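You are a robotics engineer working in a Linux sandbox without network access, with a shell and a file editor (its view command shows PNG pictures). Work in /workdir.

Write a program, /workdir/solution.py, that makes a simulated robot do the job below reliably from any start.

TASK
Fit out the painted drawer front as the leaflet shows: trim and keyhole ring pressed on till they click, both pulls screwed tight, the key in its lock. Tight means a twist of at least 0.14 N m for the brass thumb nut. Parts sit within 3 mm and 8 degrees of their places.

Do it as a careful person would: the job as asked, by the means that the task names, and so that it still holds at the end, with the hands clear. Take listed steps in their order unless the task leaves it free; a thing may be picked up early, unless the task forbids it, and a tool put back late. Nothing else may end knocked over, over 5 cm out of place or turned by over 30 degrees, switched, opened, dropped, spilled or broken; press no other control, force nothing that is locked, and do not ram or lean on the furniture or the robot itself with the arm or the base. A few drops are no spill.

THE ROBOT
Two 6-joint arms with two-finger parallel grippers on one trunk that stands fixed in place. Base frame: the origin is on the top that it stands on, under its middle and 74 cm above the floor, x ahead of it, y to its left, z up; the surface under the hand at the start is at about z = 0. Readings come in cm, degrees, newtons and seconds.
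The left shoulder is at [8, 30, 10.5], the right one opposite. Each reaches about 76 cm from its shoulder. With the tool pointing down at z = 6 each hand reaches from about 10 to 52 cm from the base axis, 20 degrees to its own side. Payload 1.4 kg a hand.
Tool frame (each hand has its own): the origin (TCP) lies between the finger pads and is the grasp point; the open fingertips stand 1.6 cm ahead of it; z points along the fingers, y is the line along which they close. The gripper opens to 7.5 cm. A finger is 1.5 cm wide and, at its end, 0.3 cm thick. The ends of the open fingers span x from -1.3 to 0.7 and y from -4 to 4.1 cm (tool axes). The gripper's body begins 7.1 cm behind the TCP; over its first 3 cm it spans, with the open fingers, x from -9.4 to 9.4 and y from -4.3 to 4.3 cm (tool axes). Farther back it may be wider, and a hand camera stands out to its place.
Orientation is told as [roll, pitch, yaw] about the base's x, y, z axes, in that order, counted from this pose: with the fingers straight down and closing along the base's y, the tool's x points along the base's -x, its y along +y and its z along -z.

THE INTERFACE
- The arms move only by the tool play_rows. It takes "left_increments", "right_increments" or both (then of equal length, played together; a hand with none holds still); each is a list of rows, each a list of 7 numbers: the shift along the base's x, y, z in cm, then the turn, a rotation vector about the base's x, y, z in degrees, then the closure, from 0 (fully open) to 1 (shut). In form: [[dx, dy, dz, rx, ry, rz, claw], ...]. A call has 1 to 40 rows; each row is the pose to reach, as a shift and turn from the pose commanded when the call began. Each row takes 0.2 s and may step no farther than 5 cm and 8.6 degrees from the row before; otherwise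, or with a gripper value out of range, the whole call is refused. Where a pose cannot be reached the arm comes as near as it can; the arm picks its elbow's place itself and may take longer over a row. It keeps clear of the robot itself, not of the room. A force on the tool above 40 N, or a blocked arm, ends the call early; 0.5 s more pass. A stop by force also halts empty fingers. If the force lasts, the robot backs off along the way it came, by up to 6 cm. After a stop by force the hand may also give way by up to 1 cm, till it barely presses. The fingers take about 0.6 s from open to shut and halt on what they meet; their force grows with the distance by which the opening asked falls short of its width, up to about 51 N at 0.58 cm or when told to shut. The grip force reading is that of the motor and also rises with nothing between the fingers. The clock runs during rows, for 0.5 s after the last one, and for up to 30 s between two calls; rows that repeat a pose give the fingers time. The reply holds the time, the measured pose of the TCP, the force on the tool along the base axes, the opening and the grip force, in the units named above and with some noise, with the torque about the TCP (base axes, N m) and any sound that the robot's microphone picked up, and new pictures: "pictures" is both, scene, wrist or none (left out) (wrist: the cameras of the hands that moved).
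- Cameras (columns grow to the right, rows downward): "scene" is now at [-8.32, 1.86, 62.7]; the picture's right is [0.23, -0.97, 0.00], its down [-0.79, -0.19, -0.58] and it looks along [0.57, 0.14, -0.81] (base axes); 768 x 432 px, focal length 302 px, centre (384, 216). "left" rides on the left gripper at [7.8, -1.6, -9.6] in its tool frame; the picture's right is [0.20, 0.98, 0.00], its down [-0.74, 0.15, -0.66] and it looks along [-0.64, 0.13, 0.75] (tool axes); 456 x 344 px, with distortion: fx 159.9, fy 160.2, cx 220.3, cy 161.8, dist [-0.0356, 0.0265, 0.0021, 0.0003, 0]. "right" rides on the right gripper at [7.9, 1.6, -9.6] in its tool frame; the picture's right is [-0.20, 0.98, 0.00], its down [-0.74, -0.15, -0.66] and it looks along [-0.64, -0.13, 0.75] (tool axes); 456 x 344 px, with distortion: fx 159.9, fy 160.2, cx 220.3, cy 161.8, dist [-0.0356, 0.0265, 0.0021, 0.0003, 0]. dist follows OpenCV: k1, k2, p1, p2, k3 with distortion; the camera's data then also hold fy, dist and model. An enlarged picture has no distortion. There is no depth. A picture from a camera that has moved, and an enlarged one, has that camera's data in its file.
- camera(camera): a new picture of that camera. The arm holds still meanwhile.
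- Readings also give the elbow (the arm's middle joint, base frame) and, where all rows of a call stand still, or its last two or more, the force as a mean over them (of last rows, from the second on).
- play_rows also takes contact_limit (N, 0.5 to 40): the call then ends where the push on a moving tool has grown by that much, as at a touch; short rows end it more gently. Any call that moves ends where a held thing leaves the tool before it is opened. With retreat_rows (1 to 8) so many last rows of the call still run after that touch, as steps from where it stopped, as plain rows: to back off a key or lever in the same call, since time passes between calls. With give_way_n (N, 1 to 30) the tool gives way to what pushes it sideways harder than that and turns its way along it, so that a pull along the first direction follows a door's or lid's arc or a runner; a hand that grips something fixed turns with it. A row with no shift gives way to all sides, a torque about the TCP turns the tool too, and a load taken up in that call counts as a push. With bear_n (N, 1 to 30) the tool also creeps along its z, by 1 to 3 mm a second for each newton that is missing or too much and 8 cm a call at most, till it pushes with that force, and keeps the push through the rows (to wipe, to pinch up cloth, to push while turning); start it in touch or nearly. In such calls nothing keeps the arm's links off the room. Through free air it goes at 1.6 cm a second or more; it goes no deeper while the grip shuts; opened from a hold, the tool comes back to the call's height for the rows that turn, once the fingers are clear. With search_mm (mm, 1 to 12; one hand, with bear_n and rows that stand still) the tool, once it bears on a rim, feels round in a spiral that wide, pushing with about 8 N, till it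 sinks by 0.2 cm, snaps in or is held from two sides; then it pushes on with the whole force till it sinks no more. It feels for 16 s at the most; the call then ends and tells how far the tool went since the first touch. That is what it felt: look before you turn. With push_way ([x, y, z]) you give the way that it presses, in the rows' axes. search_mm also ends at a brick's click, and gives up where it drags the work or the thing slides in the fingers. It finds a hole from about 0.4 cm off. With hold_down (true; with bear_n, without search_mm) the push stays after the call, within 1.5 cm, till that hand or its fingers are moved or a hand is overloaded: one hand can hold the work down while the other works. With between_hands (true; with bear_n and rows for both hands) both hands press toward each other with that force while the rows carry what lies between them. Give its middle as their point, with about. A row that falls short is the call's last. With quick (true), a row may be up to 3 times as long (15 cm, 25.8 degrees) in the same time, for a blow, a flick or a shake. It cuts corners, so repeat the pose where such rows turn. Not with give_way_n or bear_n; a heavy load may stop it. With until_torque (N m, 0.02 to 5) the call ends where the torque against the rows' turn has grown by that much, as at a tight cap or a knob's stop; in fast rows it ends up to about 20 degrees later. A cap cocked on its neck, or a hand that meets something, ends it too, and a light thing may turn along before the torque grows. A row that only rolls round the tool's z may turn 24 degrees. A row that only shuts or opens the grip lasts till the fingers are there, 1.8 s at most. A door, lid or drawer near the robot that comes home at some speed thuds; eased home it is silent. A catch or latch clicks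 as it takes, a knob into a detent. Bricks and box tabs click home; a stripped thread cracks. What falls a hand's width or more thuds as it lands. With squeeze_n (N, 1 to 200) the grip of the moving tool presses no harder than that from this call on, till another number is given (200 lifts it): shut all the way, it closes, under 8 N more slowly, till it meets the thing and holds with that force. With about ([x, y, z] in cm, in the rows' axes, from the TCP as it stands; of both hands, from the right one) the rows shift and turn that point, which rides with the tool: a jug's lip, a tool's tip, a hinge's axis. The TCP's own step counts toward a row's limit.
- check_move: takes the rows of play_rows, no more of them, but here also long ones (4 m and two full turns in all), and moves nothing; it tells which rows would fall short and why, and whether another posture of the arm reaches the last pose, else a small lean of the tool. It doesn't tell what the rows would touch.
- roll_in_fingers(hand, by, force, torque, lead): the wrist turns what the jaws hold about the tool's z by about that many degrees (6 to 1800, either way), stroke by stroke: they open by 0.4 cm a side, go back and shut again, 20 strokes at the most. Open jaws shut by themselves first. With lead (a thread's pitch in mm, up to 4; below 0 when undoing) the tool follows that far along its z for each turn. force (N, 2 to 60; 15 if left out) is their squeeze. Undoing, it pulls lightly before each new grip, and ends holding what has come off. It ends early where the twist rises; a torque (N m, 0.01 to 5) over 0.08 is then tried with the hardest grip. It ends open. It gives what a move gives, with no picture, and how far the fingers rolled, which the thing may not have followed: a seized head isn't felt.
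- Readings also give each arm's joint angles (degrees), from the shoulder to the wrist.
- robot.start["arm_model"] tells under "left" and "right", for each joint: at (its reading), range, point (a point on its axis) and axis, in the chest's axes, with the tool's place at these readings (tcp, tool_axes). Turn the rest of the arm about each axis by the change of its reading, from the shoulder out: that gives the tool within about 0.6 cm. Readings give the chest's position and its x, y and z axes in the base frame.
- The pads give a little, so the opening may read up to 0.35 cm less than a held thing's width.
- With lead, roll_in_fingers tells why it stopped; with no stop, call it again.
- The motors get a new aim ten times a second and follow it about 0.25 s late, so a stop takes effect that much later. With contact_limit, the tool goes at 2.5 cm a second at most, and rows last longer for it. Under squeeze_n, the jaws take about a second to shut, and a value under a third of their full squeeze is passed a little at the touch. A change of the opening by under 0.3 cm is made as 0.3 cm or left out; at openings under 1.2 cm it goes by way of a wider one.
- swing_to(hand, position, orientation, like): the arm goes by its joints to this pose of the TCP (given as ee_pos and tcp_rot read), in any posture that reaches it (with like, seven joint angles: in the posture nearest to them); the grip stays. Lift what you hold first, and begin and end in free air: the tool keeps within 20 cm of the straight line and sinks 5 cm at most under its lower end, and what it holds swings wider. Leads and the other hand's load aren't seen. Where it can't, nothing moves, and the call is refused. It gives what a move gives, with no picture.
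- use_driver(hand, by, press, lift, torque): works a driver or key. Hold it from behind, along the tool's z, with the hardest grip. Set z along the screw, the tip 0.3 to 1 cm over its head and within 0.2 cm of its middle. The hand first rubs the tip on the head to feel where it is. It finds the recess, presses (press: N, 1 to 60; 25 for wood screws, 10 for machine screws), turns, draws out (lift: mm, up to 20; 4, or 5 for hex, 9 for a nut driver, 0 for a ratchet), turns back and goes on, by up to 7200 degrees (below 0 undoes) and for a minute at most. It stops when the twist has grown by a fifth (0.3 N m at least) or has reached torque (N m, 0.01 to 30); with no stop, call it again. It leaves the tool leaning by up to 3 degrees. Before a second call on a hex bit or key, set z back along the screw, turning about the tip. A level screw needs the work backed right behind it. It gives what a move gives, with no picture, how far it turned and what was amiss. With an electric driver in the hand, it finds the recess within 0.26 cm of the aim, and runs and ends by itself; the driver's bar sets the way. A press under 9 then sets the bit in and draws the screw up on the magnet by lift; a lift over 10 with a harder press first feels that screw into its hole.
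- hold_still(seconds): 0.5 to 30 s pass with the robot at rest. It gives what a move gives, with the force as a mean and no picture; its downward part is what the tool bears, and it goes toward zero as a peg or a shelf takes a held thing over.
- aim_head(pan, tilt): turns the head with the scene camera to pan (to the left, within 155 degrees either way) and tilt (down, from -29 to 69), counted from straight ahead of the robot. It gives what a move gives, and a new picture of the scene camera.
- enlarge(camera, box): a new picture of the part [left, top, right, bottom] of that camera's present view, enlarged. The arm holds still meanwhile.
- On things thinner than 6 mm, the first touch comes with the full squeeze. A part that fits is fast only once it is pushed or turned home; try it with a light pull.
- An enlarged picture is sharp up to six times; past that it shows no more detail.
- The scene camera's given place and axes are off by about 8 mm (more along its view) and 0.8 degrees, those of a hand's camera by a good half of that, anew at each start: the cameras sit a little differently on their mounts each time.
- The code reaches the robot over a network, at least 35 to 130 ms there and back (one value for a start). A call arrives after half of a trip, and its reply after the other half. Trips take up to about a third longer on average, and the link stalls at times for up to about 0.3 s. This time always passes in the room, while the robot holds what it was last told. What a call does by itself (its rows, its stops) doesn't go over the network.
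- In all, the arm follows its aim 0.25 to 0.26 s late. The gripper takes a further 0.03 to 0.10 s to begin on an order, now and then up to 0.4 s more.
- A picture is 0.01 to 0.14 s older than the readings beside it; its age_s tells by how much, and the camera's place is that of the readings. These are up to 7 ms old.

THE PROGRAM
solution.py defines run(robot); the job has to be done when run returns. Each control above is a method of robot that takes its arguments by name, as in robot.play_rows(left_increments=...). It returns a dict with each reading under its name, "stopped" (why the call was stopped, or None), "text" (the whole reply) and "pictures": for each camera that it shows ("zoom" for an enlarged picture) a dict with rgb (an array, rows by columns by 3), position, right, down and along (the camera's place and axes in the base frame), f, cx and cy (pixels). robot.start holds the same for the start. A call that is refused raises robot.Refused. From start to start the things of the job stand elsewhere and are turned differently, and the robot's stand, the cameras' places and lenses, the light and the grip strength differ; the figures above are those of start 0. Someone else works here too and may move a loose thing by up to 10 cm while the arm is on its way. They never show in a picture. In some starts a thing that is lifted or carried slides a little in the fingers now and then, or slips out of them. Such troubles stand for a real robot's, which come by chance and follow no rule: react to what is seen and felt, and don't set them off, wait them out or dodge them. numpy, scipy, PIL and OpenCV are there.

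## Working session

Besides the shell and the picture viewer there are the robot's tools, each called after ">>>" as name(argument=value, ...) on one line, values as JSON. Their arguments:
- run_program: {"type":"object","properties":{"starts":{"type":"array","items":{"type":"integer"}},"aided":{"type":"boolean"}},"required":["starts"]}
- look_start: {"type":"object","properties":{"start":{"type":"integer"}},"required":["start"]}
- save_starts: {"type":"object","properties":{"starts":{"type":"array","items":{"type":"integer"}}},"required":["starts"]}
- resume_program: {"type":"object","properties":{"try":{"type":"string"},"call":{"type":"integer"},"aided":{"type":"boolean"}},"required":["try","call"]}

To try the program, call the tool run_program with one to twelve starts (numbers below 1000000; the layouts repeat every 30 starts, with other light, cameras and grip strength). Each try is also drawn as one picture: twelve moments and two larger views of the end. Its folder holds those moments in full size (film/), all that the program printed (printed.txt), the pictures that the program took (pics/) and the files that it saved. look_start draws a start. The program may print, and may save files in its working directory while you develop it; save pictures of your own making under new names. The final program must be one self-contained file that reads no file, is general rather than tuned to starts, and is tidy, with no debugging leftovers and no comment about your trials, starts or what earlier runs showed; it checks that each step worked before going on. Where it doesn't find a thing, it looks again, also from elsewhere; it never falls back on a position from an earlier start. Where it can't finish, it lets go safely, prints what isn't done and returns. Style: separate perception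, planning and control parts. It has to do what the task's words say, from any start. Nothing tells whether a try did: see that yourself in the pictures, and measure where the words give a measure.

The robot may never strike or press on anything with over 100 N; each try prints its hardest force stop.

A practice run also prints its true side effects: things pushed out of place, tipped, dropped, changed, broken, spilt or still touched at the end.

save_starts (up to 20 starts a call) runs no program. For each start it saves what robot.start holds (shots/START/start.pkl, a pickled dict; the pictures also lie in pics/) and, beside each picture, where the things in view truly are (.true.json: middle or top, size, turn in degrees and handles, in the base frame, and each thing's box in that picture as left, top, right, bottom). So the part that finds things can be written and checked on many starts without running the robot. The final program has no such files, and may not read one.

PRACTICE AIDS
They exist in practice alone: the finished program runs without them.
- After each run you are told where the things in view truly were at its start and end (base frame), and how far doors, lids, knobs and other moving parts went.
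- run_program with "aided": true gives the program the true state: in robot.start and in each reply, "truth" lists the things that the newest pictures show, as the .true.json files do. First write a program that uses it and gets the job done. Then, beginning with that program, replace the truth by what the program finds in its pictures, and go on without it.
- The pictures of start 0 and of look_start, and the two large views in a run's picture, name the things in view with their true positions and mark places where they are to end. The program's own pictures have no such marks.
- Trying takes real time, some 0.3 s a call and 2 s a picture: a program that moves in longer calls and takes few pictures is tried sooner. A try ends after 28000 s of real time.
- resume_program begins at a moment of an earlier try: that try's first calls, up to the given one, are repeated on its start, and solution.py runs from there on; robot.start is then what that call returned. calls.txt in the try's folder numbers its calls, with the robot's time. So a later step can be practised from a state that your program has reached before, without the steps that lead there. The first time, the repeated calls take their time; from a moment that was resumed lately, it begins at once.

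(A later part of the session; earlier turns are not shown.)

```bash
cd /workdir; cat src/p00*.py src/p10*.py src/p20*.py src/p25*.py
```

```text
"""Fits out a painted drawer front with two arms, in the order of its leaflet.

Lengths are in cm, angles in degrees, forces in newtons. A pose is a 4 x 4 matrix.
"""
import functools
import itertools
import re
from dataclasses import dataclass

import cv2
import numpy as np
from scipy.spatial.transform import Rotation


# ======================================================================================
# Geometry
# ======================================================================================

X_AXIS, Y_AXIS, Z_AXIS = np.eye(3)
UPWARD = np.r_[Z_AXIS, 0, 0, 0]
FINGERS_DOWN = np.diag([-1.0, 1.0, -1.0])


def unit(vector):
    vector = np.asarray(vector, float)
    return vector / max(np.linalg.norm(vector), 1e-12)


def rotation(vector):
    """The rotation matrix of a rotation vector."""
    return cv2.Rodrigues(np.radians(np.asarray(vector, float)))[0]


def rotation_vector(matrix):
    return np.degrees(Rotation.from_matrix(matrix).as_rotvec())


def make_pose(axes=np.eye(3), position=(0, 0, 0)):
    pose = np.eye(4)
    pose[:3, :3], pose[:3, 3] = axes, position
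    return pose


def flat_pose(x, y, z, yaw=0.0):
    return make_pose(rotation(yaw * Z_AXIS), (x, y, z))


def inverse(pose):
    return make_pose(pose[:3, :3].T, -pose[:3, :3].T @ pose[:3, 3])


def apply(pose, points):
    return np.asarray(points, float) @ pose[:3, :3].T + pose[:3, 3]


def carry_points(poses, points):
    """The points, given in the frame of each of the poses."""
    return points @ np.swapaxes(poses[..., :3, :3], -1, -2) + poses[..., None, :3, 3]


def nudged(pose, step):
    """The pose shifted by step[:3] and turned about its own origin by step[3:] (outer axes)."""
    return make_pose(rotation(step[3:]) @ pose[:3, :3], pose[:3, 3] + step[:3])


def shifted(pose, shift):
    return make_pose(pose[:3, :3], pose[:3, 3] + shift)


def raised(pose, height):
    return shifted(pose, height * Z_AXIS)


def turned_about(pose, centre, turn):
    """The pose, turned about the upright line through the centre."""
    return flat_pose(*centre, turn) @ shifted(pose, -centre)


def turns_of(pose, count):
    """The pose, turned about its own z in so many equal steps."""
    return np.array([pose @ flat_pose(0, 0, 0, 360 * index / count) for index in range(count)])


def step_between(start, end):
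    """The step for which nudged(start, step) is end."""
    return np.r_[end[:3, 3] - start[:3, 3], rotation_vector(end[:3, :3] @ start[:3, :3].T)]


def yaw_of(pose):
    return np.degrees(np.arctan2(pose[1, 0], pose[0, 0]))


def tilt_of(pose):
    return np.degrees(np.arccos(np.clip(pose[2, 2], -1, 1)))


def turn_onto(source, target):
    """The smallest rotation that takes one direction into another."""
    axis = np.cross(source, target)
    return rotation(unit(axis) * np.degrees(np.arctan2(np.linalg.norm(axis), source @ target)))


def carried_to(lever):
    """The matrix that turns a body's small step at one point into its step at a point a lever away."""
    matrix = np.eye(6)
    matrix[:3, 3:] = np.radians(np.cross(np.eye(3), lever)).T
    return matrix


# ======================================================================================
# Models: shapes made of flat faces and convex solids
# ======================================================================================

@dataclass
class Piece:
    """A flat polygon (with a normal) or a convex solid (without one) of a single material."""
    points: np.ndarray
    material: str
    normal: np.ndarray = None
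    level: float = 0.0
    weight: float = 1.0


def circle(radius, centre=(0, 0), count=40):
    angle = np.linspace(0, 2 * np.pi, count, endpoint=False)
    return np.c_[np.cos(angle), np.sin(angle)] * radius + centre


def rectangle(half_x, half_y, centre=(0, 0)):
    return np.array([[1, 1], [-1, 1], [-1, -1], [1, -1]]) * [half_x, half_y] + centre


def at_height(outline, z):
    return np.c_[outline, np.full(len(outline), z)]


def face(outline, z, material, up=1, weight=1.0):
    return [Piece(at_height(outline, z), material, up * Z_AXIS, z, weight)]


def lathe(profile, material, centre=(0, 0), count=40, weight=1.0):
    """The convex solid of revolution through the (radius, z) pairs of the profile."""
    points = np.vstack([at_height(circle(r, centre, count), z) for r, z in profile])
    return [Piece(points, material, None, points[:, 2].mean(), weight)]


def bead(radius, z, half_height, material, centre=(0, 0)):
    angles = np.radians([-50, -25, 0, 25, 50, 75])
    return lathe(zip(radius * np.cos(angles), z + half_height * np.sin(angles)), material, centre, 16)


def prism(outline, low, high, top, side, bottom=None, weight=1.0):
    outline = np.asarray(outline, float)
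    if cv2.contourArea(outline.astype(np.float32), True) < 0:
        outline = outline[::-1]
    pieces = face(outline, low, bottom or top, -1, weight)
    for a, b in zip(outline, np.roll(outline, -1, axis=0)):
        corners = np.array([[*a, low], [*b, low], [*b, high], [*a, high]])
        pieces.append(Piece(corners, side, unit([b[1] - a[1], a[0] - b[0], 0]), (low + high) / 2, weight))
    return pieces + face(outline, high, top, 1, weight)


def tube(path, material, count=16):
    """Cones along a path of (x, y, z, radius) nodes."""
    pieces = []
    for a, b in zip(np.array(path[:-1]), np.array(path[1:])):
        axes = turn_onto(Z_AXIS, unit(b[:3] - a[:3]))
        points = np.vstack([at_height(circle(node[3], count=count), 0) @ axes.T + node[:3] for node in (a, b)])
        pieces.append(Piece(points, material, None, points[:, 2].mean()))
    return pieces


def moved(pieces, pose, weight=1.0):
    return [Piece(apply(pose, p.points), p.material, None if p.normal is None else pose[:3, :3] @ p.normal,
                  p.level + pose[2, 3], p.weight * weight) for p in pieces]


class Shape:
    """A list of pieces, stacked along the shape's z axis."""

    def __init__(self, pieces):
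        self.pieces = pieces
        self.points = np.vstack([p.points for p in pieces])
        self.ends = np.cumsum([0] + [len(p.points) for p in pieces])
        self.middles = np.array([p.points.mean(axis=0) for p in pieces])
        self.normals = np.array([np.zeros(3) if p.normal is None else p.normal for p in pieces])
        self.levels = np.array([p.level for p in pieces])
        self.radius = np.linalg.norm(self.points[:, :2], axis=1).max()
        self.low, self.high = self.points.min(axis=0), self.points.max(axis=0)
        self.corners = np.array(list(itertools.product(*zip(self.low, self.high))))

    def skin(self):
        """Points all over the shape, at most one to a cell of a fine grid."""
        sides = [np.linspace(a, b, int(np.linalg.norm(b - a) / 0.3) + 2) for piece in self.pieces if piece.normal is not None
                 for a, b in zip(piece.points, np.roll(piece.points, -1, axis=0))]
        points = np.vstack([self.points, *sides])
        points = points[np.argsort(-np.linalg.norm(points - (self.low + self.high) / 2, axis=1))]
        return points[np.unique(np.floor(points / 0.45), axis=0, return_index=True)[1]]

    def painting_order(self, eye):
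        """The pieces that face the eye, the hindmost first."""
        offset = eye - self.middles
        facing = (offset * self.normals).sum(axis=1) >= 0
        depth = np.abs(eye[2] - self.levels) + 1e-6 * np.linalg.norm(offset, axis=1) * ~self.normals[:, 2].astype(bool)
        return [i for i in np.argsort(-np.round(depth, 7), kind="stable") if facing[i]]


# ======================================================================================
# Models: the kit, its parts and the gripper
# The kit frame has its origin on the middle of the board's top, x away from the robot, y to its left.
# ======================================================================================

SHEET_LEVEL, TABLE_LEVEL = -2.0, -3.4
SHEET_OUTLINE, BOARD_OUTLINE = rectangle(16.44, 41.93, (5.78, 0)), rectangle(8.95, 23.94)
SIGNS = (1, -1)
LONG_SEAT_X, SHORT_SEAT_Y, LONG_PEG, SHORT_PEG = 7.1, 22.1, 15.0, 3.0
STUD_X, STUD_YS, STUD_HEIGHT = 1.6, (10.3, 16.7), 1.75
BARREL, BARREL_HEIGHT, LOCK_DEPTH = (0.4, 0.0), 0.8, 2.0
PEG_HEIGHT = 0.69
LEAF_SEAT = (0.555, 4.42)
LEAF_PEGS = ((1.3, 4.7), (-1.1, 3.8))
LEAF_OUTLINE = np.c_[
    [3.59, 2.12, 1.89, 0.81, 0.30, -0.59, -1.20, -1.90, -2.41, -3.19,
     -3.49, -2.27, -1.32, -0.80, 0.18, 0.81, 1.49, 2.11, 2.50, 3.00],
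    [1.72, 1.54, 2.11, 1.65, 2.12, 1.45, 1.71, 0.85, 0.92, -0.14,
     -1.35, -2.04, -1.65, -2.12, -1.46, -1.72, -0.86, -0.91, 0.04, 0.25]]
PLATE_QUARTER = np.array([(1.4, 0.6), (1.7, 1.42), (1.2, 2.2), (1.68, 3.12), (1.19, 4.0), (1.29, 4.71), (0.58, 5.42)])
PLATE_THICKNESS, EYE_THICKNESS, EYE_SPACING = 0.5, 0.6, 3.2
KEY_BOW, KEY_HOLDER = 4.6, (20.3, -38.5)
LEAFLET_LEAN = 33


def peg(centre):
    return (lathe([(0.3, 0), (0.3, PEG_HEIGHT - 0.11)], "peg", centre, 20)
            + lathe([(0.3, PEG_HEIGHT - 0.11), (0.2, PEG_HEIGHT)], "peg_top", centre, 20))


def board_pieces():
    pieces = prism(BOARD_OUTLINE, SHEET_LEVEL, 0, "paint", "paint_side", weight=0)[:-1]
    pieces += face(BOARD_OUTLINE, 0, "paint", weight=0.3)
    pegs = []
    for s in SIGNS:
        pieces += face(rectangle(0.63, 19.73, (s * LONG_SEAT_X, 0)), 0, "bare")
        pieces += face(rectangle(4.73, 0.63, (0, s * SHORT_SEAT_Y)), 0, "bare")
        pieces += face((0.87 * LEAF_OUTLINE + [0.5, 4.445]) * [1, s], 0, "bare")
        pegs += [(x, s * y) for x, y in LEAF_PEGS]
        for t in SIGNS:
            pieces += face(circle(1.405, (s * LONG_SEAT_X, t * SHORT_SEAT_Y)), 0, "bare")
            pegs += [(s * LONG_SEAT_X, t * SHORT_SEAT_Y), (s * LONG_SEAT_X, t * LONG_PEG),
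                     (s * SHORT_PEG, t * SHORT_SEAT_Y)]
        for y in STUD_YS:
            pieces += lathe([(0.3, 0), (0.3, STUD_HEIGHT - 0.23), (0.2, STUD_HEIGHT)], "steel", (STUD_X, s * y), 20)
    pieces += [piece for centre in pegs for piece in peg(centre)]
    pieces += lathe([(0.584, 0), (0.584, BARREL_HEIGHT)], "barrel", BARREL)
    pieces += face(circle(0.584, BARREL), BARREL_HEIGHT, "bright_steel") + face(circle(0.29, BARREL), BARREL_HEIGHT, "hole")
    return pieces


def block(half_x, half_y, centre, height, weight=0.0):
    return prism(rectangle(half_x, half_y, centre), SHEET_LEVEL, SHEET_LEVEL + height, "block", "block_side", weight=weight)


def sheet_pieces():
    """The plywood sheet with the jig round the board and the rests of the pulls and the key."""
    pieces = prism(SHEET_OUTLINE, TABLE_LEVEL, SHEET_LEVEL, "sheet", "ply_edge", weight=0)[:-1]
    pieces += face(SHEET_OUTLINE, SHEET_LEVEL, "sheet", weight=0.5)
    for s in SIGNS:
        pieces += block(0.8, 4.29, (1.1, s * 33.5), 0.45, 0.3)
        for t in SIGNS:
            pieces += block(0.6, 2.5, (s * 9.6, t * 21.5), 1.0) + block(2.5, 0.6, (s * 6.5, t * 24.6), 1.0)
            pieces += block(2.08, 0.29, (-7.2, s * 34.5 + t * 2.2), 0.8)
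    return pieces + block(1.4, 1.4, KEY_HOLDER, 2.0, 0.5)


def moulding_pieces(length):
    pieces = prism(rectangle(0.785, length / 2 - 0.02), 0, 1.03, "walnut", "walnut_side")
    for y in np.linspace(-1, 1, length) * (length / 2 - 0.595):
        pieces += bead(0.437, 1.14, 0.22, "gold", (0, y))
    return pieces


def disc(radius, height, side, end):
    return face(circle(radius), 0, end, -1) + lathe([(radius, 0), (radius, height)], side) + face(circle(radius), height, end)


def washer(radius, bore, height, side, end):
    return disc(radius, height, side, end) + face(circle(bore), height, "bore") + face(circle(bore), 0, "bore", -1)


def rosette_pieces():
    pieces = disc(1.69, 1.07, "walnut_side", "walnut") + bead(0.48, 1.24, 0.24, "orange")
    return pieces + [piece for centre in circle(0.983, count=8) for piece in bead(0.368, 1.24, 0.18, "gold", centre)]


def leaf_pieces(side):
    return prism(LEAF_OUTLINE * [1, side], 0, 1.11, "teal", "teal_side")


def plate_pieces():
    half = np.vstack([[(1.89, 0)], PLATE_QUARTER, [(0, 6)], PLATE_QUARTER[::-1] * [-1, 1]])
    pieces = prism(np.vstack([half, -half]), 0, 0.47, "brass_face", "brass")
    for s in SIGNS:
        hole = circle(0.355, (0, s * EYE_SPACING))
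        pieces += face(hole, 0.47, "bore") + face(hole, 0, "bore", -1)
    boss = lathe([(0.9, 0.47), (0.9, 1.15), (0.5, 1.4)], "brass_face")[0]
    return pieces + [Piece(boss.points * [1, 1.6, 1], boss.material, None, boss.level, 0)]


def bail_pieces():
    arm = np.array([(-0.7, 3.2, 0.3, 0.27), (-1.57, 3.29, 0.3, 0.28), (-2.71, 3.61, 0.3, 0.37), (-3.8, 3.1, 0.3, 0.465),
                    (-4.16, 1.95, 0.3, 0.385), (-4.3, 1.16, 0.3, 0.385)])
    knuckle = lathe([(0.46, -1.17), (0.77, -0.68), (0.77, 0.68), (0.46, 1.17)], "brass")
    pieces = moved(knuckle, make_pose(rotation(90 * X_AXIS), (-4.3, 0, 0.3)))
    for s in SIGNS:
        eye = washer(0.85, 0.36, EYE_THICKNESS, "brass", "brass_face")
        pieces += tube(arm * [1, s, 1, 1], "brass") + moved(eye, flat_pose(0, s * EYE_SPACING, 0))
    return pieces


def nut_pieces():
    return (lathe([(1.135, 0.12), (1.135, 1.025)], "brass")
            + lathe([(0.795, 1.6), (0.605, 2.085)], "bore") + lathe([(0.605, 2.085), (0.12, 2.4)], "brass_face"))


def key_pieces():
    bow = moved(washer(1.185, 0.55, 0.48, "key", "key_face"), make_pose(rotation(90 * Y_AXIS), (-0.24, 0, KEY_BOW)))
    return lathe([(0.12, 0), (0.228, 0.15), (0.228, KEY_BOW - 1.18)], "key") + bow


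def leaflet_points(shares, widths):
    """Points of the leaning leaflet, from its foot (share 0) up to its head (share 1)."""
    return np.multiply.outer(shares, 31 * rotation(LEAFLET_LEAN * Y_AXIS)[:, 2]) + np.multiply.outer(widths, 21.2 * Y_AXIS)


def leaflet_pieces():
    """The leaflet, a little enlarged, as a flight of narrow strips."""
    return [Piece(leaflet_points(share + np.array([-1, -1, 1, 1]) / 60, np.array([-1, 1, 1, -1]) * 1.03), "paper",
                  rotation(LEAFLET_LEAN * Y_AXIS) @ -X_AXIS, -8, 0) for share in np.linspace(0, 1, 41)]


KIT = Shape(sheet_pieces() + board_pieces())

OPEN_GAP, FINGERTIP = 7.5, 1.45
FINGER_TIP = [(0.62, 0, 1.38), (0.57, 0.294, 1.38), (-0.51, 0, 1.385), (-0.51, 0.294, 1.385)]
FINGER_WAIST = [(-0.03, 0, -1.33), (0.61, 0.769, -1.34), (-1.77, 0, -0.04), (-1.77, 0.615, -0.04)]
FINGER_ROOT = [(-0.73, 0.271, -4.94), (0.665, 2.458, -5.41), (-5.39, 0.271, -3.92), (-5.39, 1.966, -3.92)]


def box_points(low, high):
    return np.array(list(itertools.product(*zip(low, high))), float)


def finger_pieces(gap):
    return [Piece((np.array(points) + [0, gap / 2, 0]) * [1, s, 1], "finger")
            for s in SIGNS for points in (FINGER_TIP + FINGER_WAIST, FINGER_WAIST + FINGER_ROOT)]


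def limbs_shape(limbs):
    """Rods round limbs, given as (start, end, radius), that only hide things."""
    rods = [piece for start, end, radius in limbs for piece in tube([(*start, radius), (*end, radius)], "finger")]
    return Shape(moved(rods, np.eye(4), 0))


def gripper_shape(gap):
    """The fingers, whose edges count, and the carriages and housing, which only hide things."""
    reach = gap / 2 + 2.7
    boxes = [((-6.2, -reach, -7.5), (0.7, reach, -5.6)), ((-8, -5.2, -13), (0, 5.2, -7))]
    return Shape(finger_pieces(gap) + [Piece(box_points(*box), "finger", None, -8, 0) for box in boxes])
```

```bash
cd /workdir; cat src/p27*.py src/p28*.py src/p55*.py src/p65*.py
```

```text
@dataclass(eq=False)
class Kind:
    """A kind of part. Its frame has its origin under it and z up, as it sits on the board."""
    name: str
    shape: Shape
    fixing: str            # "click", "lay", "screw" or "insert"
    seats: list            # its places on the board
    holes: list            # where it goes over its pegs, studs or barrel
    entry: float           # the height above its seat at which it first meets them
    symmetry: int          # how many turns about z leave it looking the same
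    pinches: list          # (middle of the pads, the tool's turns about z, width, cost); turn 0 closes along y
    floor: float = 0.25    # fingertips that come from above stay over this
    play: float = 1.4      # the fingers come opened this much wider than it is
    drop: float = 0.0      # it is let go this high above its seat
    rests: tuple = (0,)    # the tilts about y at which it may be found
    stops: tuple = (0,)    # the tilts at which it may be put down for a new grasp
    rights: float = 0.0    # let go at this tilt, it still falls back on its base

    @property
    def spins(self):
        """The turns about z that stand in for further pinches of a round part."""
        return self.symmetry if self.symmetry > 2 else 1


LEAST_QUALITY, SURE_QUALITY = 0.3, 0.72


@dataclass(eq=False)
class Part:
    kind: Kind
    pose: np.ndarray
    quality: float = 0.5   # how well a picture has shown it to lie so
    evidence: float = 1.0  # how much of that picture it explains
    seat: np.ndarray = None

    def outline(self):
        return apply(self.pose, self.kind.shape.skin)

    def middle(self):
        return apply(self.pose, (self.kind.shape.low + self.kind.shape.high) / 2)


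def across(width, z, places=(0,), pegs=np.inf):
    """Pinches across a long part, the dearer the farther they are from its middle."""
    return [((0, y, z), (90, -90), width, 0.4 * abs(y) + 6 * (y / pegs) ** 2) for y in places]


def mirrored(y):
    return [(0, s * y) for s in SIGNS]


PULL_Y = sum(STUD_YS) / 2
NUT_SEAT_Z = PLATE_THICKNESS + EYE_THICKNESS
LONG_MOULDING = Kind(
    "long moulding", Shape(moulding_pieces(40)), "click", [flat_pose(s * LONG_SEAT_X, 0, 0) for s in SIGNS],
    mirrored(LONG_PEG), PEG_HEIGHT, 2, across(1.56, 0.65, (0, 2, -2, 4, -4, 7, -7), LONG_PEG))
SHORT_MOULDING = Kind(
    "short moulding", Shape(moulding_pieces(10)), "click", [flat_pose(0, s * SHORT_SEAT_Y, 0, 90) for s in SIGNS],
    mirrored(SHORT_PEG), PEG_HEIGHT, 2, across(1.56, 0.65, (0, 1.5, -1.5, 3, -3), SHORT_PEG))
ROSETTE = Kind(
    "rosette", Shape(rosette_pieces()), "click",
    [flat_pose(s * LONG_SEAT_X, t * SHORT_SEAT_Y, 0) for s in SIGNS for t in SIGNS],
    [(0, 0)], PEG_HEIGHT, 8, [((0, 0, 0.65), (0, 15, 30), 3.38, 0)], rests=(0, 37, 90, 180), stops=(0, 90, 180), rights=45)
LEAVES = [Kind(
    name, Shape(leaf_pieces(s)), "click", [flat_pose(LEAF_SEAT[0], s * LEAF_SEAT[1], 0)],
    (np.array(LEAF_PEGS) - LEAF_SEAT) * [1, s], PEG_HEIGHT, 1, [((0, 0, 0.65), (s * 22, s * 22 + 180), 3.7, 0)])
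    for name, s in (("left leaf", 1), ("right leaf", -1))]
RING = Kind(
    "keyhole ring", Shape(washer(1.3, 0.62, 0.9, "brass", "brass_face")), "click", [flat_pose(*BARREL, 0)],
    [(0, 0)], BARREL_HEIGHT, 24, [((0, 0, 0.6), (0,), 2.58, 0)], floor=0.2,
    rests=(0, 45, 90), stops=(0, 90), rights=45)
PLATE = Kind(
    "back plate", Shape(plate_pieces()), "lay", [flat_pose(STUD_X, s * PULL_Y, 0) for s in SIGNS],
    mirrored(EYE_SPACING), STUD_HEIGHT, 2, across(3.8, 0.2), floor=-0.3, play=0.9, drop=0.55)
BAIL = Kind(
    "bail", Shape(bail_pieces()), "lay", [flat_pose(STUD_X, s * PULL_Y, PLATE_THICKNESS) for s in SIGNS],
    mirrored(EYE_SPACING), STUD_HEIGHT - PLATE_THICKNESS, 1, [((-4.3, 0, 0.3), (90, -90), 1.54, 0)], floor=-0.15, drop=0.15)
NUT = Kind(
    "thumb nut", Shape(nut_pieces()), "screw", [flat_pose(STUD_X, s * y, NUT_SEAT_Z) for s in SIGNS for y in STUD_YS],
    [(0, 0)], STUD_HEIGHT - NUT_SEAT_Z, 24, [((0, 0, 0.6), (0,), 2.2, 0)], floor=0.2, drop=0.55,
    rests=(0, 90, 120), stops=(0, 90, 120), rights=30)
KEY = Kind(
    "key", Shape(key_pieces()), "insert", [flat_pose(*BARREL, BARREL_HEIGHT - LOCK_DEPTH)], [(0, 0)], LOCK_DEPTH, 2,
    across(0.45, KEY_BOW) + [((x, 0, KEY_BOW), (0, 180), 2.4, 8) for x in (0.3, -0.3)], rests=(0, 90), stops=(90,))
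KEY_IN_HOLDER = flat_pose(*KEY_HOLDER, SHEET_LEVEL)
LEAFLET_ORDER = [LONG_MOULDING, SHORT_MOULDING, ROSETTE, *LEAVES, RING, PLATE, BAIL, NUT, KEY]


class Relief:
    """The heights of things that stand on the table, on a grid."""
    CELL, CORNER, CELLS = 0.15, np.array([-36.0, -66.0]), (560, 880)

    def __init__(self, pieces=()):
        self.heights = np.full(self.CELLS, TABLE_LEVEL, np.float32)
        for piece in sorted(pieces, key=lambda piece: piece.points[:, 2].max()):
            cells = (((piece.points[:, :2] - self.CORNER) / self.CELL - 0.5)[:, ::-1] * 16).astype(np.int32)
            outline = cv2.convexHull(cells) if piece.normal is None else cells
            cv2.fillPoly(self.heights, [outline], float(piece.points[:, 2].max()), shift=4)
        self.widened = {}

    @classmethod
    def places(cls):
        """The middle of each cell, on the table."""
        grid = (np.stack(np.indices(cls.CELLS, np.float32), axis=-1) + 0.5) * cls.CELL + cls.CORNER
        return np.dstack([grid, np.full(cls.CELLS, TABLE_LEVEL)])

    @classmethod
    def brush(cls, radius):
        size = 2 * int(round(radius / cls.CELL)) + 1
        return cv2.getStructuringElement(cv2.MORPH_ELLIPSE, (size, size))

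    def height(self, points, margin=0.0):
        """The greatest height within the margin round each point; with a margin below zero, the least."""
        if margin not in self.widened:
            self.widened[margin] = (cv2.dilate if margin > 0 else cv2.erode)(self.heights, self.brush(abs(margin)))
        rows, columns = (np.clip(((points[..., axis] - self.CORNER[axis]) / self.CELL).astype(int), 0, self.CELLS[axis] - 1)
                         for axis in range(2))
        return self.widened[margin][rows, columns]

    def clearance(self, points, margin=0.0):
        """How far the lowest point of each set of points stays above things."""
        return (points[..., 2] - self.height(points, margin)).min(axis=-1)

    def unsunk(self, shape, pose):
        """The pose, raised where it has been measured a little too low."""
        depth = -self.clearance(apply(pose, shape.skin), -0.3)
        return raised(pose, depth * (0 < depth < 0.45))

    def landings(self, shape, pose, way):
        """The poses, along the way through the given one, in which the shape comes to lie on something."""
        way = way / -way[2]
        poses = np.array([shifted(pose, way * depth) for depth in np.arange(-6, 6, 0.2)])
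        rooms = self.clearance(carry_points(poses, shape.skin), -0.15)
        touches = np.flatnonzero((rooms[:-1] > 0) & (rooms[1:] <= 0))
        return [shifted(poses[index], way * min(rooms[index], 0.2)) for index in touches]

    def flat_spots(self, radius):
        """Places on and in front of the sheet where a disc of that radius would lie flat."""
        spots = np.array(list(itertools.product(np.arange(-18, 20), np.arange(-40, 41))))
        disc = np.vstack([circle(r, count=int(10 * r) + 1) for r in np.arange(radius, 0, -0.6)])
        heights = self.height(spots[:, None] + disc, 0.45)
        return np.c_[spots, heights[:, 0]][np.ptp(heights, axis=1) < 0.05]


class Bench:
    """What is known to be on the table."""

    def __init__(self):
        self.parts, self.refuted, self.made = [], [], {}
        self.leaflet, self.clutter = [], Relief()
        self.expect_key()

    def expect_key(self):
        """The key is hard to make out from afar, so it is looked for in its holder."""
        if not any(part.kind is KEY for part in self.parts):
            self.parts.append(Part(KEY, KEY_IN_HOLDER, SURE_QUALITY))

    def loose(self, kind=None):
        return [part for part in self.parts if part.seat is None and kind in (None, part.kind)]

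    def free_seats(self, kind):
        return [seat for seat in kind.seats if not any(part.seat is seat for part in self.parts)]

    def refute(self, part):
        """Forgets a part that a closer look hasn't found, and distrusts its place."""
        self.parts = [other for other in self.parts if other is not part]
        self.refuted.append(part.pose[:3, 3])

    def doubts(self, part):
        return sum(np.linalg.norm(place - part.pose[:3, 3]) < 2 for place in self.refuted)

    def revise(self, things, outdated):
        """Takes in newly seen things, each a list of the parts that it may be, the likeliest first.

        Each thing becomes one part at most, and of each kind no more are kept than the board has seats for.
        """
        things = things + [[part] for part in self.loose() if part not in outdated]
        options = []
        for index, thing in enumerate(things):
            options += [(part.quality * (part.evidence / thing[0].evidence) ** 2 * 0.8 ** self.doubts(part), index, part)
                        for part in thing]
        chosen = {}
        for merit, index, part in sorted(options, key=lambda option: -option[0]):
            room = len(self.free_seats(part.kind)) - sum(other.kind is part.kind for other in chosen.values())
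            if index not in chosen and room > 0 and merit > LEAST_QUALITY:
                chosen[index] = part
        self.parts = [part for part in self.parts if part.seat is not None] + list(chosen.values())

    def remembered(self, make, parts):
        key = (make, len(self.leaflet), *((part.kind.name, part.pose.tobytes(), part.seat is None) for part in parts))
        if key not in self.made:
            pieces = KIT.pieces + self.leaflet
            for part in parts:
                pieces += moved(part.kind.shape.pieces, part.pose, 0 if part.seat is None else 0.3)
            self.made = dict([*self.made.items()][-3:] + [(key, make(pieces))])
        return self.made[key]

    def scenery(self, without=()):
        """The kit and the parts as one shape, in which the edges of loose parts don't count."""
        return self.remembered(Shape, [part for part in self.parts if part not in without])

    def relief(self, without=()):
        return self.remembered(Relief, [part for part in self.parts if part not in without])


class ArmErrors:
    """A Kalman filter for where the tool truly is, given what the motors read.

    Its state holds the arm's footing (shift and turn), and each joint's offset, sag under its load, and play.
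    """
    PLAY = np.array([0.25, 0.2, 0.2, 0.3, 0.4, 0.5])
    PLAY_TRAVEL = 25.0
    USUAL_LOADS = np.array([1, 90, 45, 10, 8, 8])
    JITTER = np.diag([0.02] * 3 + [0.06] * 3) ** 2

    def __init__(self, linkage, angles):
        self.linkage, self.angles = linkage, angles
        self.state = np.zeros(24)
        self.covariance = np.diag(np.r_[1.0, 1.0, 0.5, 0.4, 0.4, 1.0, [1.5] * 6, [1.2] * 6, self.PLAY] ** 2)

    def loads(self, angles):
        tool, points, axes = self.linkage.chain(angles)
        masses = [(2, 1.5, points[2]), (3, 1.0, points[3]), (6, 0.8, apply(tool, (-3.5, 0, -10)))]
        torques = sum(mass * (np.arange(6) < joints) * (np.cross(place - points, -Z_AXIS) * axes).sum(axis=1)
                      for joints, mass, place in masses)
        return torques / self.USUAL_LOADS

    def footing(self):
        foot = make_pose(position=self.linkage.points[0])
        return nudged(foot, self.state[:6]) @ inverse(foot)

    def slips(self, angles):
        """By how much the joints truly stand off these readings."""
        offsets, sags, play = self.state[6:].reshape(3, 6)
        return offsets + sags * self.loads(angles) + play

    def true_pose(self, angles):
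        return self.footing() @ self.linkage.pose(angles + self.slips(angles))

    def correction(self, angles):
        """The motion that takes the pose read at these angles to the true one."""
        return self.true_pose(angles) @ inverse(self.linkage.pose(angles))

    def angles_for(self, poses):
        """Roughly the angles to be read when the tool truly has each of the poses."""
        return self.linkage.solve(inverse(self.footing()) @ poses) - self.slips(self.angles)

    def reading_for(self, pose):
        """The pose to be read when the tool truly has this one."""
        reading = pose
        for _ in range(3):
            angles = self.linkage.solve(reading)
            reading = inverse(self.correction(self.angles if np.isnan(angles).any() else angles)) @ pose
        return reading

    def follow(self, angles):
        """The play of the joints is the less known the farther they have moved."""
        kept = np.r_[np.ones(18), np.full(6, np.exp(-np.linalg.norm(angles - self.angles) / self.PLAY_TRAVEL))]
        self.angles, self.state = angles, self.state * kept
        self.covariance = self.covariance * np.outer(kept, kept) + np.diag((1 - kept ** 2) * np.tile(self.PLAY, 4) ** 2)

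    def slopes(self):
        tool, points, axes = self.linkage.chain(self.angles)
        joints = np.vstack([np.radians(np.cross(axes, tool[:3, 3] - points)).T, axes.T])
        return np.hstack([carried_to(tool[:3, 3] - points[0]), joints, joints * self.loads(self.angles), joints])

    def doubt(self):
        """The covariance of the tool's pose."""
        slopes = self.slopes()
        return slopes @ self.covariance @ slopes.T + self.JITTER

    def learn(self, step, covariance):
        """Takes in a sighting that has moved the believed pose by the step and narrowed its doubt to the covariance."""
        doubt = self.doubt()
        gain = self.covariance @ self.slopes().T @ np.linalg.inv(doubt)
        self.state = self.state + gain @ step
        self.covariance = self.covariance - gain @ (doubt - covariance) @ gain.T


# ======================================================================================
# Control: the robot's cameras and arms
# ======================================================================================

class Setback(Exception):
    """A step hasn't worked, but may be tried again."""


def camera_pose(picture):
    axes = np.transpose([picture["right"], picture["down"], picture["along"]])
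    return make_pose(Rotation.from_matrix(axes).as_matrix(), picture["position"])


def view_of(picture, pose):
    return View(picture["rgb"], picture["f"], (picture["cx"], picture["cy"]), pose)


class Link:
    """The robot's controls, its latest readings, and whether the last part pressed on has clicked."""

    def __init__(self, robot):
        self.robot, self.start, self.readings = robot, robot.start, robot.start
        self.base = np.eye(4)
        self.clicked = False

    def call(self, control, **arguments):
        try:
            reply = getattr(self.robot, control)(**arguments)
        except self.robot.Refused as refusal:
            raise Setback(f"the robot refused {control}: {refusal}") from refusal
        if "left_ee_pos" in reply:
            self.readings = reply
        for sound in re.findall("snap|click|pop", reply.get("heard") or ""):
            self.clicked = sound != "pop"
        return reply

    def picture(self, camera, low, high):
        return self.call("enlarge", camera=camera, box=[round(float(value)) for value in (*low, *high)])["pictures"]["zoom"]

    def mosaic(self, camera, lens, low, high, zoom):
        """A window of the view `lens`, put together from enlarged pictures."""
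        tile = lens.size / zoom
        counts = np.ceil((high - low) / tile - 0.05).astype(int)
        lasts = np.maximum(high - tile, 0)
        focal, centre = zoom * lens.focal, zoom * (lens.centre - low)
        rgb = np.zeros((*(zoom * (high - low))[::-1], 3), np.uint8)
        covered = np.zeros(rgb.shape[:2], np.uint8)
        for corner in itertools.product(*map(np.linspace, np.minimum(low, lasts), lasts, counts)):
            picture = self.picture(camera, corner, corner + tile)
            scale = focal / picture["f"]
            warp = np.c_[scale * np.eye(2), centre - 0.5 - scale * (np.array([picture["cx"], picture["cy"]]) - 0.5)]
            inside = cv2.warpAffine(np.ones(picture["rgb"].shape[:2], np.uint8), warp, covered.shape[::-1])
            pixels = cv2.warpAffine(picture["rgb"], warp, covered.shape[::-1], flags=cv2.INTER_CUBIC, borderMode=cv2.BORDER_REPLICATE)
            fresh = (inside > 0) | (cv2.dilate(inside, np.ones((25, 25))) > covered)
            rgb[fresh] = pixels[fresh]
            covered |= inside
        return View(rgb, focal, centre, lens.pose)


class Head:
    TILT = 56

    def __init__(self, link):
        self.link = link

    def aim(self, pan):
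        picture = self.link.call("aim_head", pan=float(pan), tilt=self.TILT)["pictures"]["scene"]
        return view_of(picture, self.link.base @ camera_pose(picture))

    def find_kit(self):
        """The kit's pose in the base frame."""
        picture = self.link.start["pictures"]["scene"]
        fits = []
        for view in itertools.chain([view_of(picture, camera_pose(picture))], map(self.aim, (0, 30, -30, 60, -60))):
            fits.append(find_kit(view))
            if fits[-1].match > 0.6:
                break
        best = max(fits, key=lambda fit: fit.match)
        if best.match < 0.35:
            raise Setback("the drawer front isn't in sight")
        return flat_pose(*best.pose[:2, 3], -TABLE_LEVEL, yaw_of(best.pose))

    def overview(self, scenery, robot):
        """A wide view and an enlarged one of the kit and the table round it, in the kit frame."""
        x, y, _ = inverse(self.link.base)[:3, 3]
        lens = self.aim(np.degrees(np.arctan2(y, x + 8)))
        view = self.link.mosaic("scene", lens, *lens.window(at_height(rectangle(26, 52, (6, 0)), TABLE_LEVEL), 0), 3)
        for coarse in (view.halved(), view):
            fit = fit_shape([coarse], scenery, np.eye(4), spread(0.8, 0.8), 14, in_front=robot, enough=0.6)
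            lens.pose = view.pose = inverse(fit.pose) @ view.pose
        return lens, view
```

```bash
cd /workdir; cat src/p30*.py
```

```text
# ======================================================================================
# Perception: fitting the models to pictures
# ======================================================================================

COLOURS = {
    "table": (80, 74, 68), "sheet": (175, 160, 130), "ply_edge": (110, 95, 65), "block": (180, 148, 98),
    "block_side": (135, 105, 65), "paint": (210, 120, 42), "paint_side": (115, 55, 28),
    "bare": (172, 142, 92), "peg": (125, 95, 58), "peg_top": (190, 152, 102), "steel": (150, 146, 140),
    "barrel": (150, 85, 35), "bright_steel": (185, 185, 185), "hole": (25, 18, 12),
    "walnut": (88, 62, 48), "walnut_side": (55, 36, 28), "gold": (215, 158, 48), "orange": (215, 100, 35),
    "teal": (45, 128, 112), "teal_side": (28, 85, 72), "brass": (140, 100, 32), "brass_face": (150, 110, 36),
    "bore": (85, 60, 22), "key": (125, 118, 105), "key_face": (125, 112, 90), "finger": (45, 44, 42),
    "paper": (190, 180, 165),
}
MATERIALS = list(COLOURS)
SHINY = ("brass", "brass_face", "bore", "steel", "key", "key_face", "barrel")
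GROUNDS = ("table", "sheet", "block", "paint", "bare")
MIRROR_TINTS = {"brass": (0.25, 0.75, -0.2)}
NEAR_PLANE, EDGE_SPACING = 0.5, 2.7


def tones(rgb):
    """Two hue measures and a brightness; their differences hardly depend on the light."""
    logs = np.log(np.asarray(rgb, np.float32) + 8)
    red, green, blue = logs[..., 0], logs[..., 1], logs[..., 2]
    return np.stack([red - green, (red + green) / 2 - blue, 0.15 * red + 0.25 * green + 0.1 * blue], axis=-1)


def contrast(inner, outer):
    """The change of tones across an edge; zero where shine makes it unsure. Brass walls mirror the ground."""
    if inner in MIRROR_TINTS and outer in GROUNDS:
        return -np.array(MIRROR_TINTS[inner])
    change = tones(COLOURS[outer]) - tones(COLOURS[inner])
    return 0 * change if np.linalg.norm(change) < 0.45 and (inner in SHINY or outer in SHINY) else change


CONTRASTS = np.array([[contrast(inner, outer) for outer in MATERIALS] for inner in MATERIALS])


class View:
    """A picture without distortion, and the pose of its camera."""

    def __init__(self, rgb, focal, centre, pose):
        self.rgb, self.focal, self.centre, self.pose = rgb, focal, np.asarray(centre, float), pose
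        self.size = np.array(rgb.shape[1::-1])

    def smooth(self):
        return cv2.GaussianBlur(self.rgb.astype(np.float32), (0, 0), 0.7)

    def halved(self):
        width, height = self.size // 2
        rgb = cv2.resize(self.rgb[:2 * height, :2 * width], (width, height), interpolation=cv2.INTER_AREA)
        return View(rgb, self.focal / 2, self.centre / 2, self.pose)

    def cropped(self, low, high):
        return View(self.rgb[low[1]:high[1], low[0]:high[0]], self.focal, self.centre - low, self.pose)

    def window(self, points, margin):
        """The corners of the part of the picture that shows the points."""
        pixels = self.project(points)
        low = np.clip(pixels.min(axis=0) - margin, 0, self.size - 8).astype(int)
        return low, np.clip(pixels.max(axis=0) + margin, low + 8, self.size).astype(int)

    def pixels(self, in_camera):
        return self.centre + self.focal * in_camera[..., :2] / np.maximum(in_camera[..., 2:], 1e-3)

    def project(self, points):
        return self.pixels(apply(inverse(self.pose), points))

    def scale(self, place):
        """Pixels to the centimetre at that place."""
        return self.focal / max(apply(inverse(self.pose), place)[2], 5)

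    def rays(self, pixels):
        slopes = (np.asarray(pixels, float) - self.centre) / self.focal
        return np.concatenate([slopes, np.ones_like(slopes[..., :1])], axis=-1) @ self.pose[:3, :3].T

    def on_level(self, pixels, z):
        """Where the rays through the pixels meet the level z."""
        rays = self.rays(pixels)
        return self.pose[:3, 3] + rays * (z - self.pose[2, 3]) / np.minimum(rays[..., 2:], -1e-3)

    def inside(self, pixels, margin=0):
        return np.all((pixels >= margin) & (pixels < self.size - margin), axis=-1)

    def shows(self, points):
        return self.inside(self.project(points)).all()

    def sample(self, pixels, image=None):
        grid = (pixels - 0.5).astype(np.float32)
        return cv2.remap(self.smooth if image is None else image, grid[..., 0], grid[..., 1], cv2.INTER_LINEAR,
                         borderMode=cv2.BORDER_REPLICATE)

    def limits(self):
        """Planes (normal, offset) in the camera's frame that bound what it shows, with a small margin."""
        low, high = (-20 - self.centre) / self.focal, (self.size + 20 - self.centre) / self.focal
        return np.array([[0, 0, 1, -NEAR_PLANE], [1, 0, -low[0], 0], [0, 1, -low[1], 0],
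                         [-1, 0, high[0], 0], [0, -1, high[1], 0]])


def clip_polygon(points, planes):
    for plane in planes:
        side = points @ plane[:3] + plane[3]
        if len(points) == 0 or side.min() >= 0:
            continue
        after, side_after = np.roll(points, -1, axis=0), np.roll(side, -1)
        crosses = (side >= 0) != (side_after >= 0)
        share = side / np.where(crosses, side - side_after, 1)
        both = np.stack([points, points + share[:, None] * (after - points)], axis=1)
        points = both[np.c_[side >= 0, crosses]]
    return points


class Drawing:
    """What a view would show of some bodies, which are (shape, pose) pairs, the hindmost first."""

    def __init__(self, view, bodies, under=None):
        self.view, self.under = view, under
        self.ids = np.zeros(view.rgb.shape[:2], np.int32) if under is None else under.ids.copy()
        self.materials = [MATERIALS.index("table")] if under is None else list(under.materials)
        self.levels = [TABLE_LEVEL] if under is None else list(under.levels)
        self.outlines = [self.draw(shape, pose) for shape, pose in bodies]

    def draw(self, shape, pose):
        view, planes, outlines = self.view, self.view.limits(), []
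        to_camera = inverse(view.pose) @ pose
        if np.any((apply(to_camera, shape.corners) @ planes[:, :3].T + planes[:, 3]).max(axis=0) < 0):
            return outlines
        points = apply(to_camera, shape.points)
        sides = points @ planes[:, :3].T + planes[:, 3]
        hidden = (np.maximum.reduceat(sides, shape.ends[:-1]) < 0).any(axis=1)
        cut = (np.minimum.reduceat(sides, shape.ends[:-1]) < 0).any(axis=1)
        levels = np.minimum.reduceat(apply(pose, shape.points)[:, 2], shape.ends[:-1])
        for index in shape.painting_order(inverse(to_camera)[:3, 3]):
            if hidden[index]:
                continue
            piece, outline = shape.pieces[index], points[shape.ends[index]:shape.ends[index + 1]]
            if piece.normal is None:
                outline = outline[outline[:, 2] > NEAR_PLANE]
                outline = outline[cv2.convexHull(view.pixels(outline).astype(np.float32), returnPoints=False)[:, 0]]
            if cut[index]:
                outline = clip_polygon(outline, planes)
            if len(outline) < 3:
                continue
            pixels = view.pixels(outline)
            if cv2.contourArea(pixels.astype(np.float32), True) < 0:
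                outline, pixels = outline[::-1], pixels[::-1]
            cv2.fillPoly(self.ids, [np.round((pixels - 0.5) * 16).astype(np.int32)], len(self.materials), shift=4)
            outlines.append((len(self.materials), piece.weight, outline))
            self.materials.append(MATERIALS.index(piece.material))
            self.levels.append(levels[index])
        return outlines

    def material_map(self):
        return np.array(self.materials, np.uint8)[self.ids]

    def level_map(self):
        """The least height that what each pixel shows may have."""
        return np.array(self.levels, np.float32)[self.ids]

    def edges(self, body, spacing):
        """Evenly spaced samples of a body's visible edges between different materials."""
        view, outlines = self.view, [o for o in self.outlines[body] if o[1] > 0]
        if not outlines:
            return None
        starts = np.vstack([o[2] for o in outlines])
        ends = np.vstack([np.roll(o[2], -1, axis=0) for o in outlines])
        owner = np.repeat(np.arange(len(outlines)), [len(o[2]) for o in outlines])
        run = view.pixels(ends) - view.pixels(starts)
        length = np.linalg.norm(run, axis=1) + 1e-9
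        total = np.cumsum(length)
        marks = np.arange(spacing / 2, total[-1], spacing)
        index = np.searchsorted(total, marks)
        share = (1 - (total[index] - marks) / length[index])[:, None]
        near, far = (1 - share) / starts[index, 2:], share / ends[index, 2:]
        points = (near * starts[index] + far * ends[index]) / (near + far)
        normals = run[index, ::-1] * [1, -1] / length[index, None]
        pixels = view.pixels(points)
        keep = view.inside(pixels, 4)
        points, normals, pixels, owner = points[keep], normals[keep], pixels[keep], owner[index][keep]
        inner, outer = (self.ids[tuple((pixels + side * normals).astype(int).T[::-1])] for side in (-1.5, 1.8))
        ids, materials = np.array([o[0] for o in outlines])[owner], np.array(self.materials)
        points = apply(view.pose, points)
        keep = (inner == ids) & (outer < ids) & (materials[inner] != materials[outer])
        if self.under is not None and len(self.under.levels) > 1:
            keep &= points[:, 2] > np.array(self.levels)[self.under.ids[tuple(pixels.astype(int).T[::-1])]] - 0.4
        if not keep.any():
            return None
        return Edges(view, points[keep], pixels[keep], normals[keep], materials[inner[keep]],
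                     materials[outer[keep]], np.array([o[1] for o in outlines])[owner[keep]])


@dataclass
class Edges:
    """Edge samples of a model in one view, and how far from them the picture shows its edges."""
    view: View
    points: np.ndarray
    pixels: np.ndarray
    normals: np.ndarray
    inner: np.ndarray
    outer: np.ndarray
    weights: np.ndarray
    offsets: np.ndarray = None
    strengths: np.ndarray = None

    def search(self, reach):
        """Finds, along each normal, the nearby change of colour that suits the two materials best."""
        stride = max(0.5, reach / 14)
        steps = np.arange(-np.ceil(reach / stride) - 3, np.ceil(reach / stride) + 4) * stride
        lines = self.pixels[:, None] + steps[None, :, None] * self.normals[:, None]
        along = self.normals[:, None, ::-1] * [1, -1] * max(1.0, stride)
        colour = sum(self.view.sample(lines + side * along) for side in (-1, 0, 1)) / 3
        tone = tones(colour)
        change = tone[:, 4:] - tone[:, :-4]
        expected = CONTRASTS[self.inner, self.outer]
        size = np.linalg.norm(expected, axis=1, keepdims=True)
        unsure = size == 0
        magnitude = np.linalg.norm(change, axis=2)
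        matching = np.einsum("nsk,nk->ns", change, expected / np.maximum(size, 1e-6))
        response = np.where(unsure, magnitude, np.maximum(matching, 0) ** 2 / (magnitude + 1e-6))
        middle, rows = steps[2:-2], np.arange(len(lines))
        peaks = (response[:, 1:-1] >= response[:, :-2]) & (response[:, 1:-1] > response[:, 2:])
        best = 1 + np.argmax(peaks * response[:, 1:-1] * np.exp(-0.5 * (middle[1:-1] / (0.7 * reach)) ** 2), axis=1)
        self.strengths = peaks[rows, best - 1] * response[rows, best] / np.where(unsure, 0.3, 0.6 * size)[:, 0]
        self.offsets = middle[best] + stride * self.centre_of_change(colour, best + 2)
        self.strengths *= self.view.inside(self.pixels + self.offsets[:, None] * self.normals, 2)
        return self

    @staticmethod
    def centre_of_change(colour, index):
        """Where, counted from the index, each line of colours is half way through its change."""
        window = np.clip(index[:, None] + np.arange(-3, 4), 0, colour.shape[1] - 1)
        local = colour[np.arange(len(colour))[:, None], window]
        slope = np.maximum(np.einsum("nsk,nk->ns", np.diff(local, axis=1), local[:, -1] - local[:, 0]), 0) ** 2
        return slope @ (np.arange(6) - 2.5) / (slope.sum(axis=1) + 1e-9)

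    def trust(self):
        return self.weights * np.clip((self.strengths - 0.12) / 0.4, 0, 1)

    def linearised(self, change, origin):
        """Residuals in pixels once the body has undergone a change, and their slopes for a further step."""
        view, points = self.view, apply(change, self.points)
        in_camera = apply(inverse(view.pose), points)
        residuals = ((view.pixels(in_camera) - self.pixels) * self.normals).sum(axis=1) - self.offsets
        slope = np.c_[self.normals, -(self.normals * in_camera[:, :2]).sum(axis=1) / in_camera[:, 2]]
        slope = slope * (view.focal / in_camera[:, 2:]) @ view.pose[:3, :3].T
        return residuals, np.c_[slope, np.radians(np.cross(points - origin, slope))]


@dataclass
class Fit:
    pose: np.ndarray
    covariance: np.ndarray
    match: float = 0.0


def spread(shift, turn, axes=np.eye(3), lever=np.zeros(3)):
    """The covariance of a pose that may shift along and turn about the axes, about a point a lever away."""
    mixing = np.zeros((6, 6))
    mixing[:3, :3] = axes * shift
    mixing[3:, 3:] = axes * turn
    mixing[:3, 3:] = np.radians(np.cross(lever, mixing[3:, 3:].T)).T
    return mixing @ mixing.T


def fit_shape(views, shape, prior, covariance, width, behind=(), in_front=(), enough=0.0, tries=8):
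    """Moves a shape until its edges lie on those of the views, which at first may be `width` pixels off.

    It is drawn toward the prior pose as firmly as the covariance says. Until the match is good enough,
    it is tried again from other poses round about.
    """
    grounds = [Drawing(view, behind) for view in views]
    steps = np.random.default_rng(0).multivariate_normal(np.zeros(6), covariance, tries - 1)
    fits = []
    for step in (np.zeros(6), *steps):
        fits.append(settle(grounds, shape, nudged(prior, step), prior, covariance, width / (1.5 if fits else 1), in_front))
        if fits[-1].match >= enough:
            break
    return max(fits, key=lambda fit: fit.match)


def settle(grounds, shape, pose, prior, covariance, width, in_front):
    """One fit from a first pose, with edge searches that narrow step by step."""
    firmness = np.linalg.inv(covariance)
    finest = max(ground.view.focal for ground in grounds)
    for reach in [reach for reach in (40, 28, 20, 14, 9, 6) if reach <= width] + [4, 3, 2]:
        found = [Drawing(ground.view, [(shape, pose), *in_front], ground).edges(0, EDGE_SPACING) for ground in grounds]
        found = [edges.search(max(2.0, reach * edges.view.focal / finest)) for edges in found if edges is not None]
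        if not found:
            return Fit(prior, covariance)
        drawn = inverse(pose)
        widths = np.concatenate([np.full(len(e.points), max(2.0, reach * e.view.focal / finest)) for e in found])
        trust = np.concatenate([e.trust() for e in found])
        for narrowing in (0.8, 0.6, 0.45, 0.3, 0.3):
            residuals, slopes = map(np.concatenate, zip(*(e.linearised(pose @ drawn, pose[:3, 3]) for e in found)))
            weights = trust / (1 + (residuals / (narrowing * widths)) ** 2) ** 2 / (0.45 * widths) ** 2
            normal = slopes.T @ (slopes * weights[:, None]) + firmness
            step = np.linalg.solve(normal, firmness @ step_between(pose, prior) - slopes.T @ (weights * residuals))
            pose = nudged(pose, step)
    counted = np.concatenate([e.weights for e in found])
    match = (np.minimum(2 * trust, counted) / (1 + (residuals / 1.2) ** 4)).sum() / (counted.sum() + 1)
    return Fit(pose, np.linalg.inv(normal), match)
```

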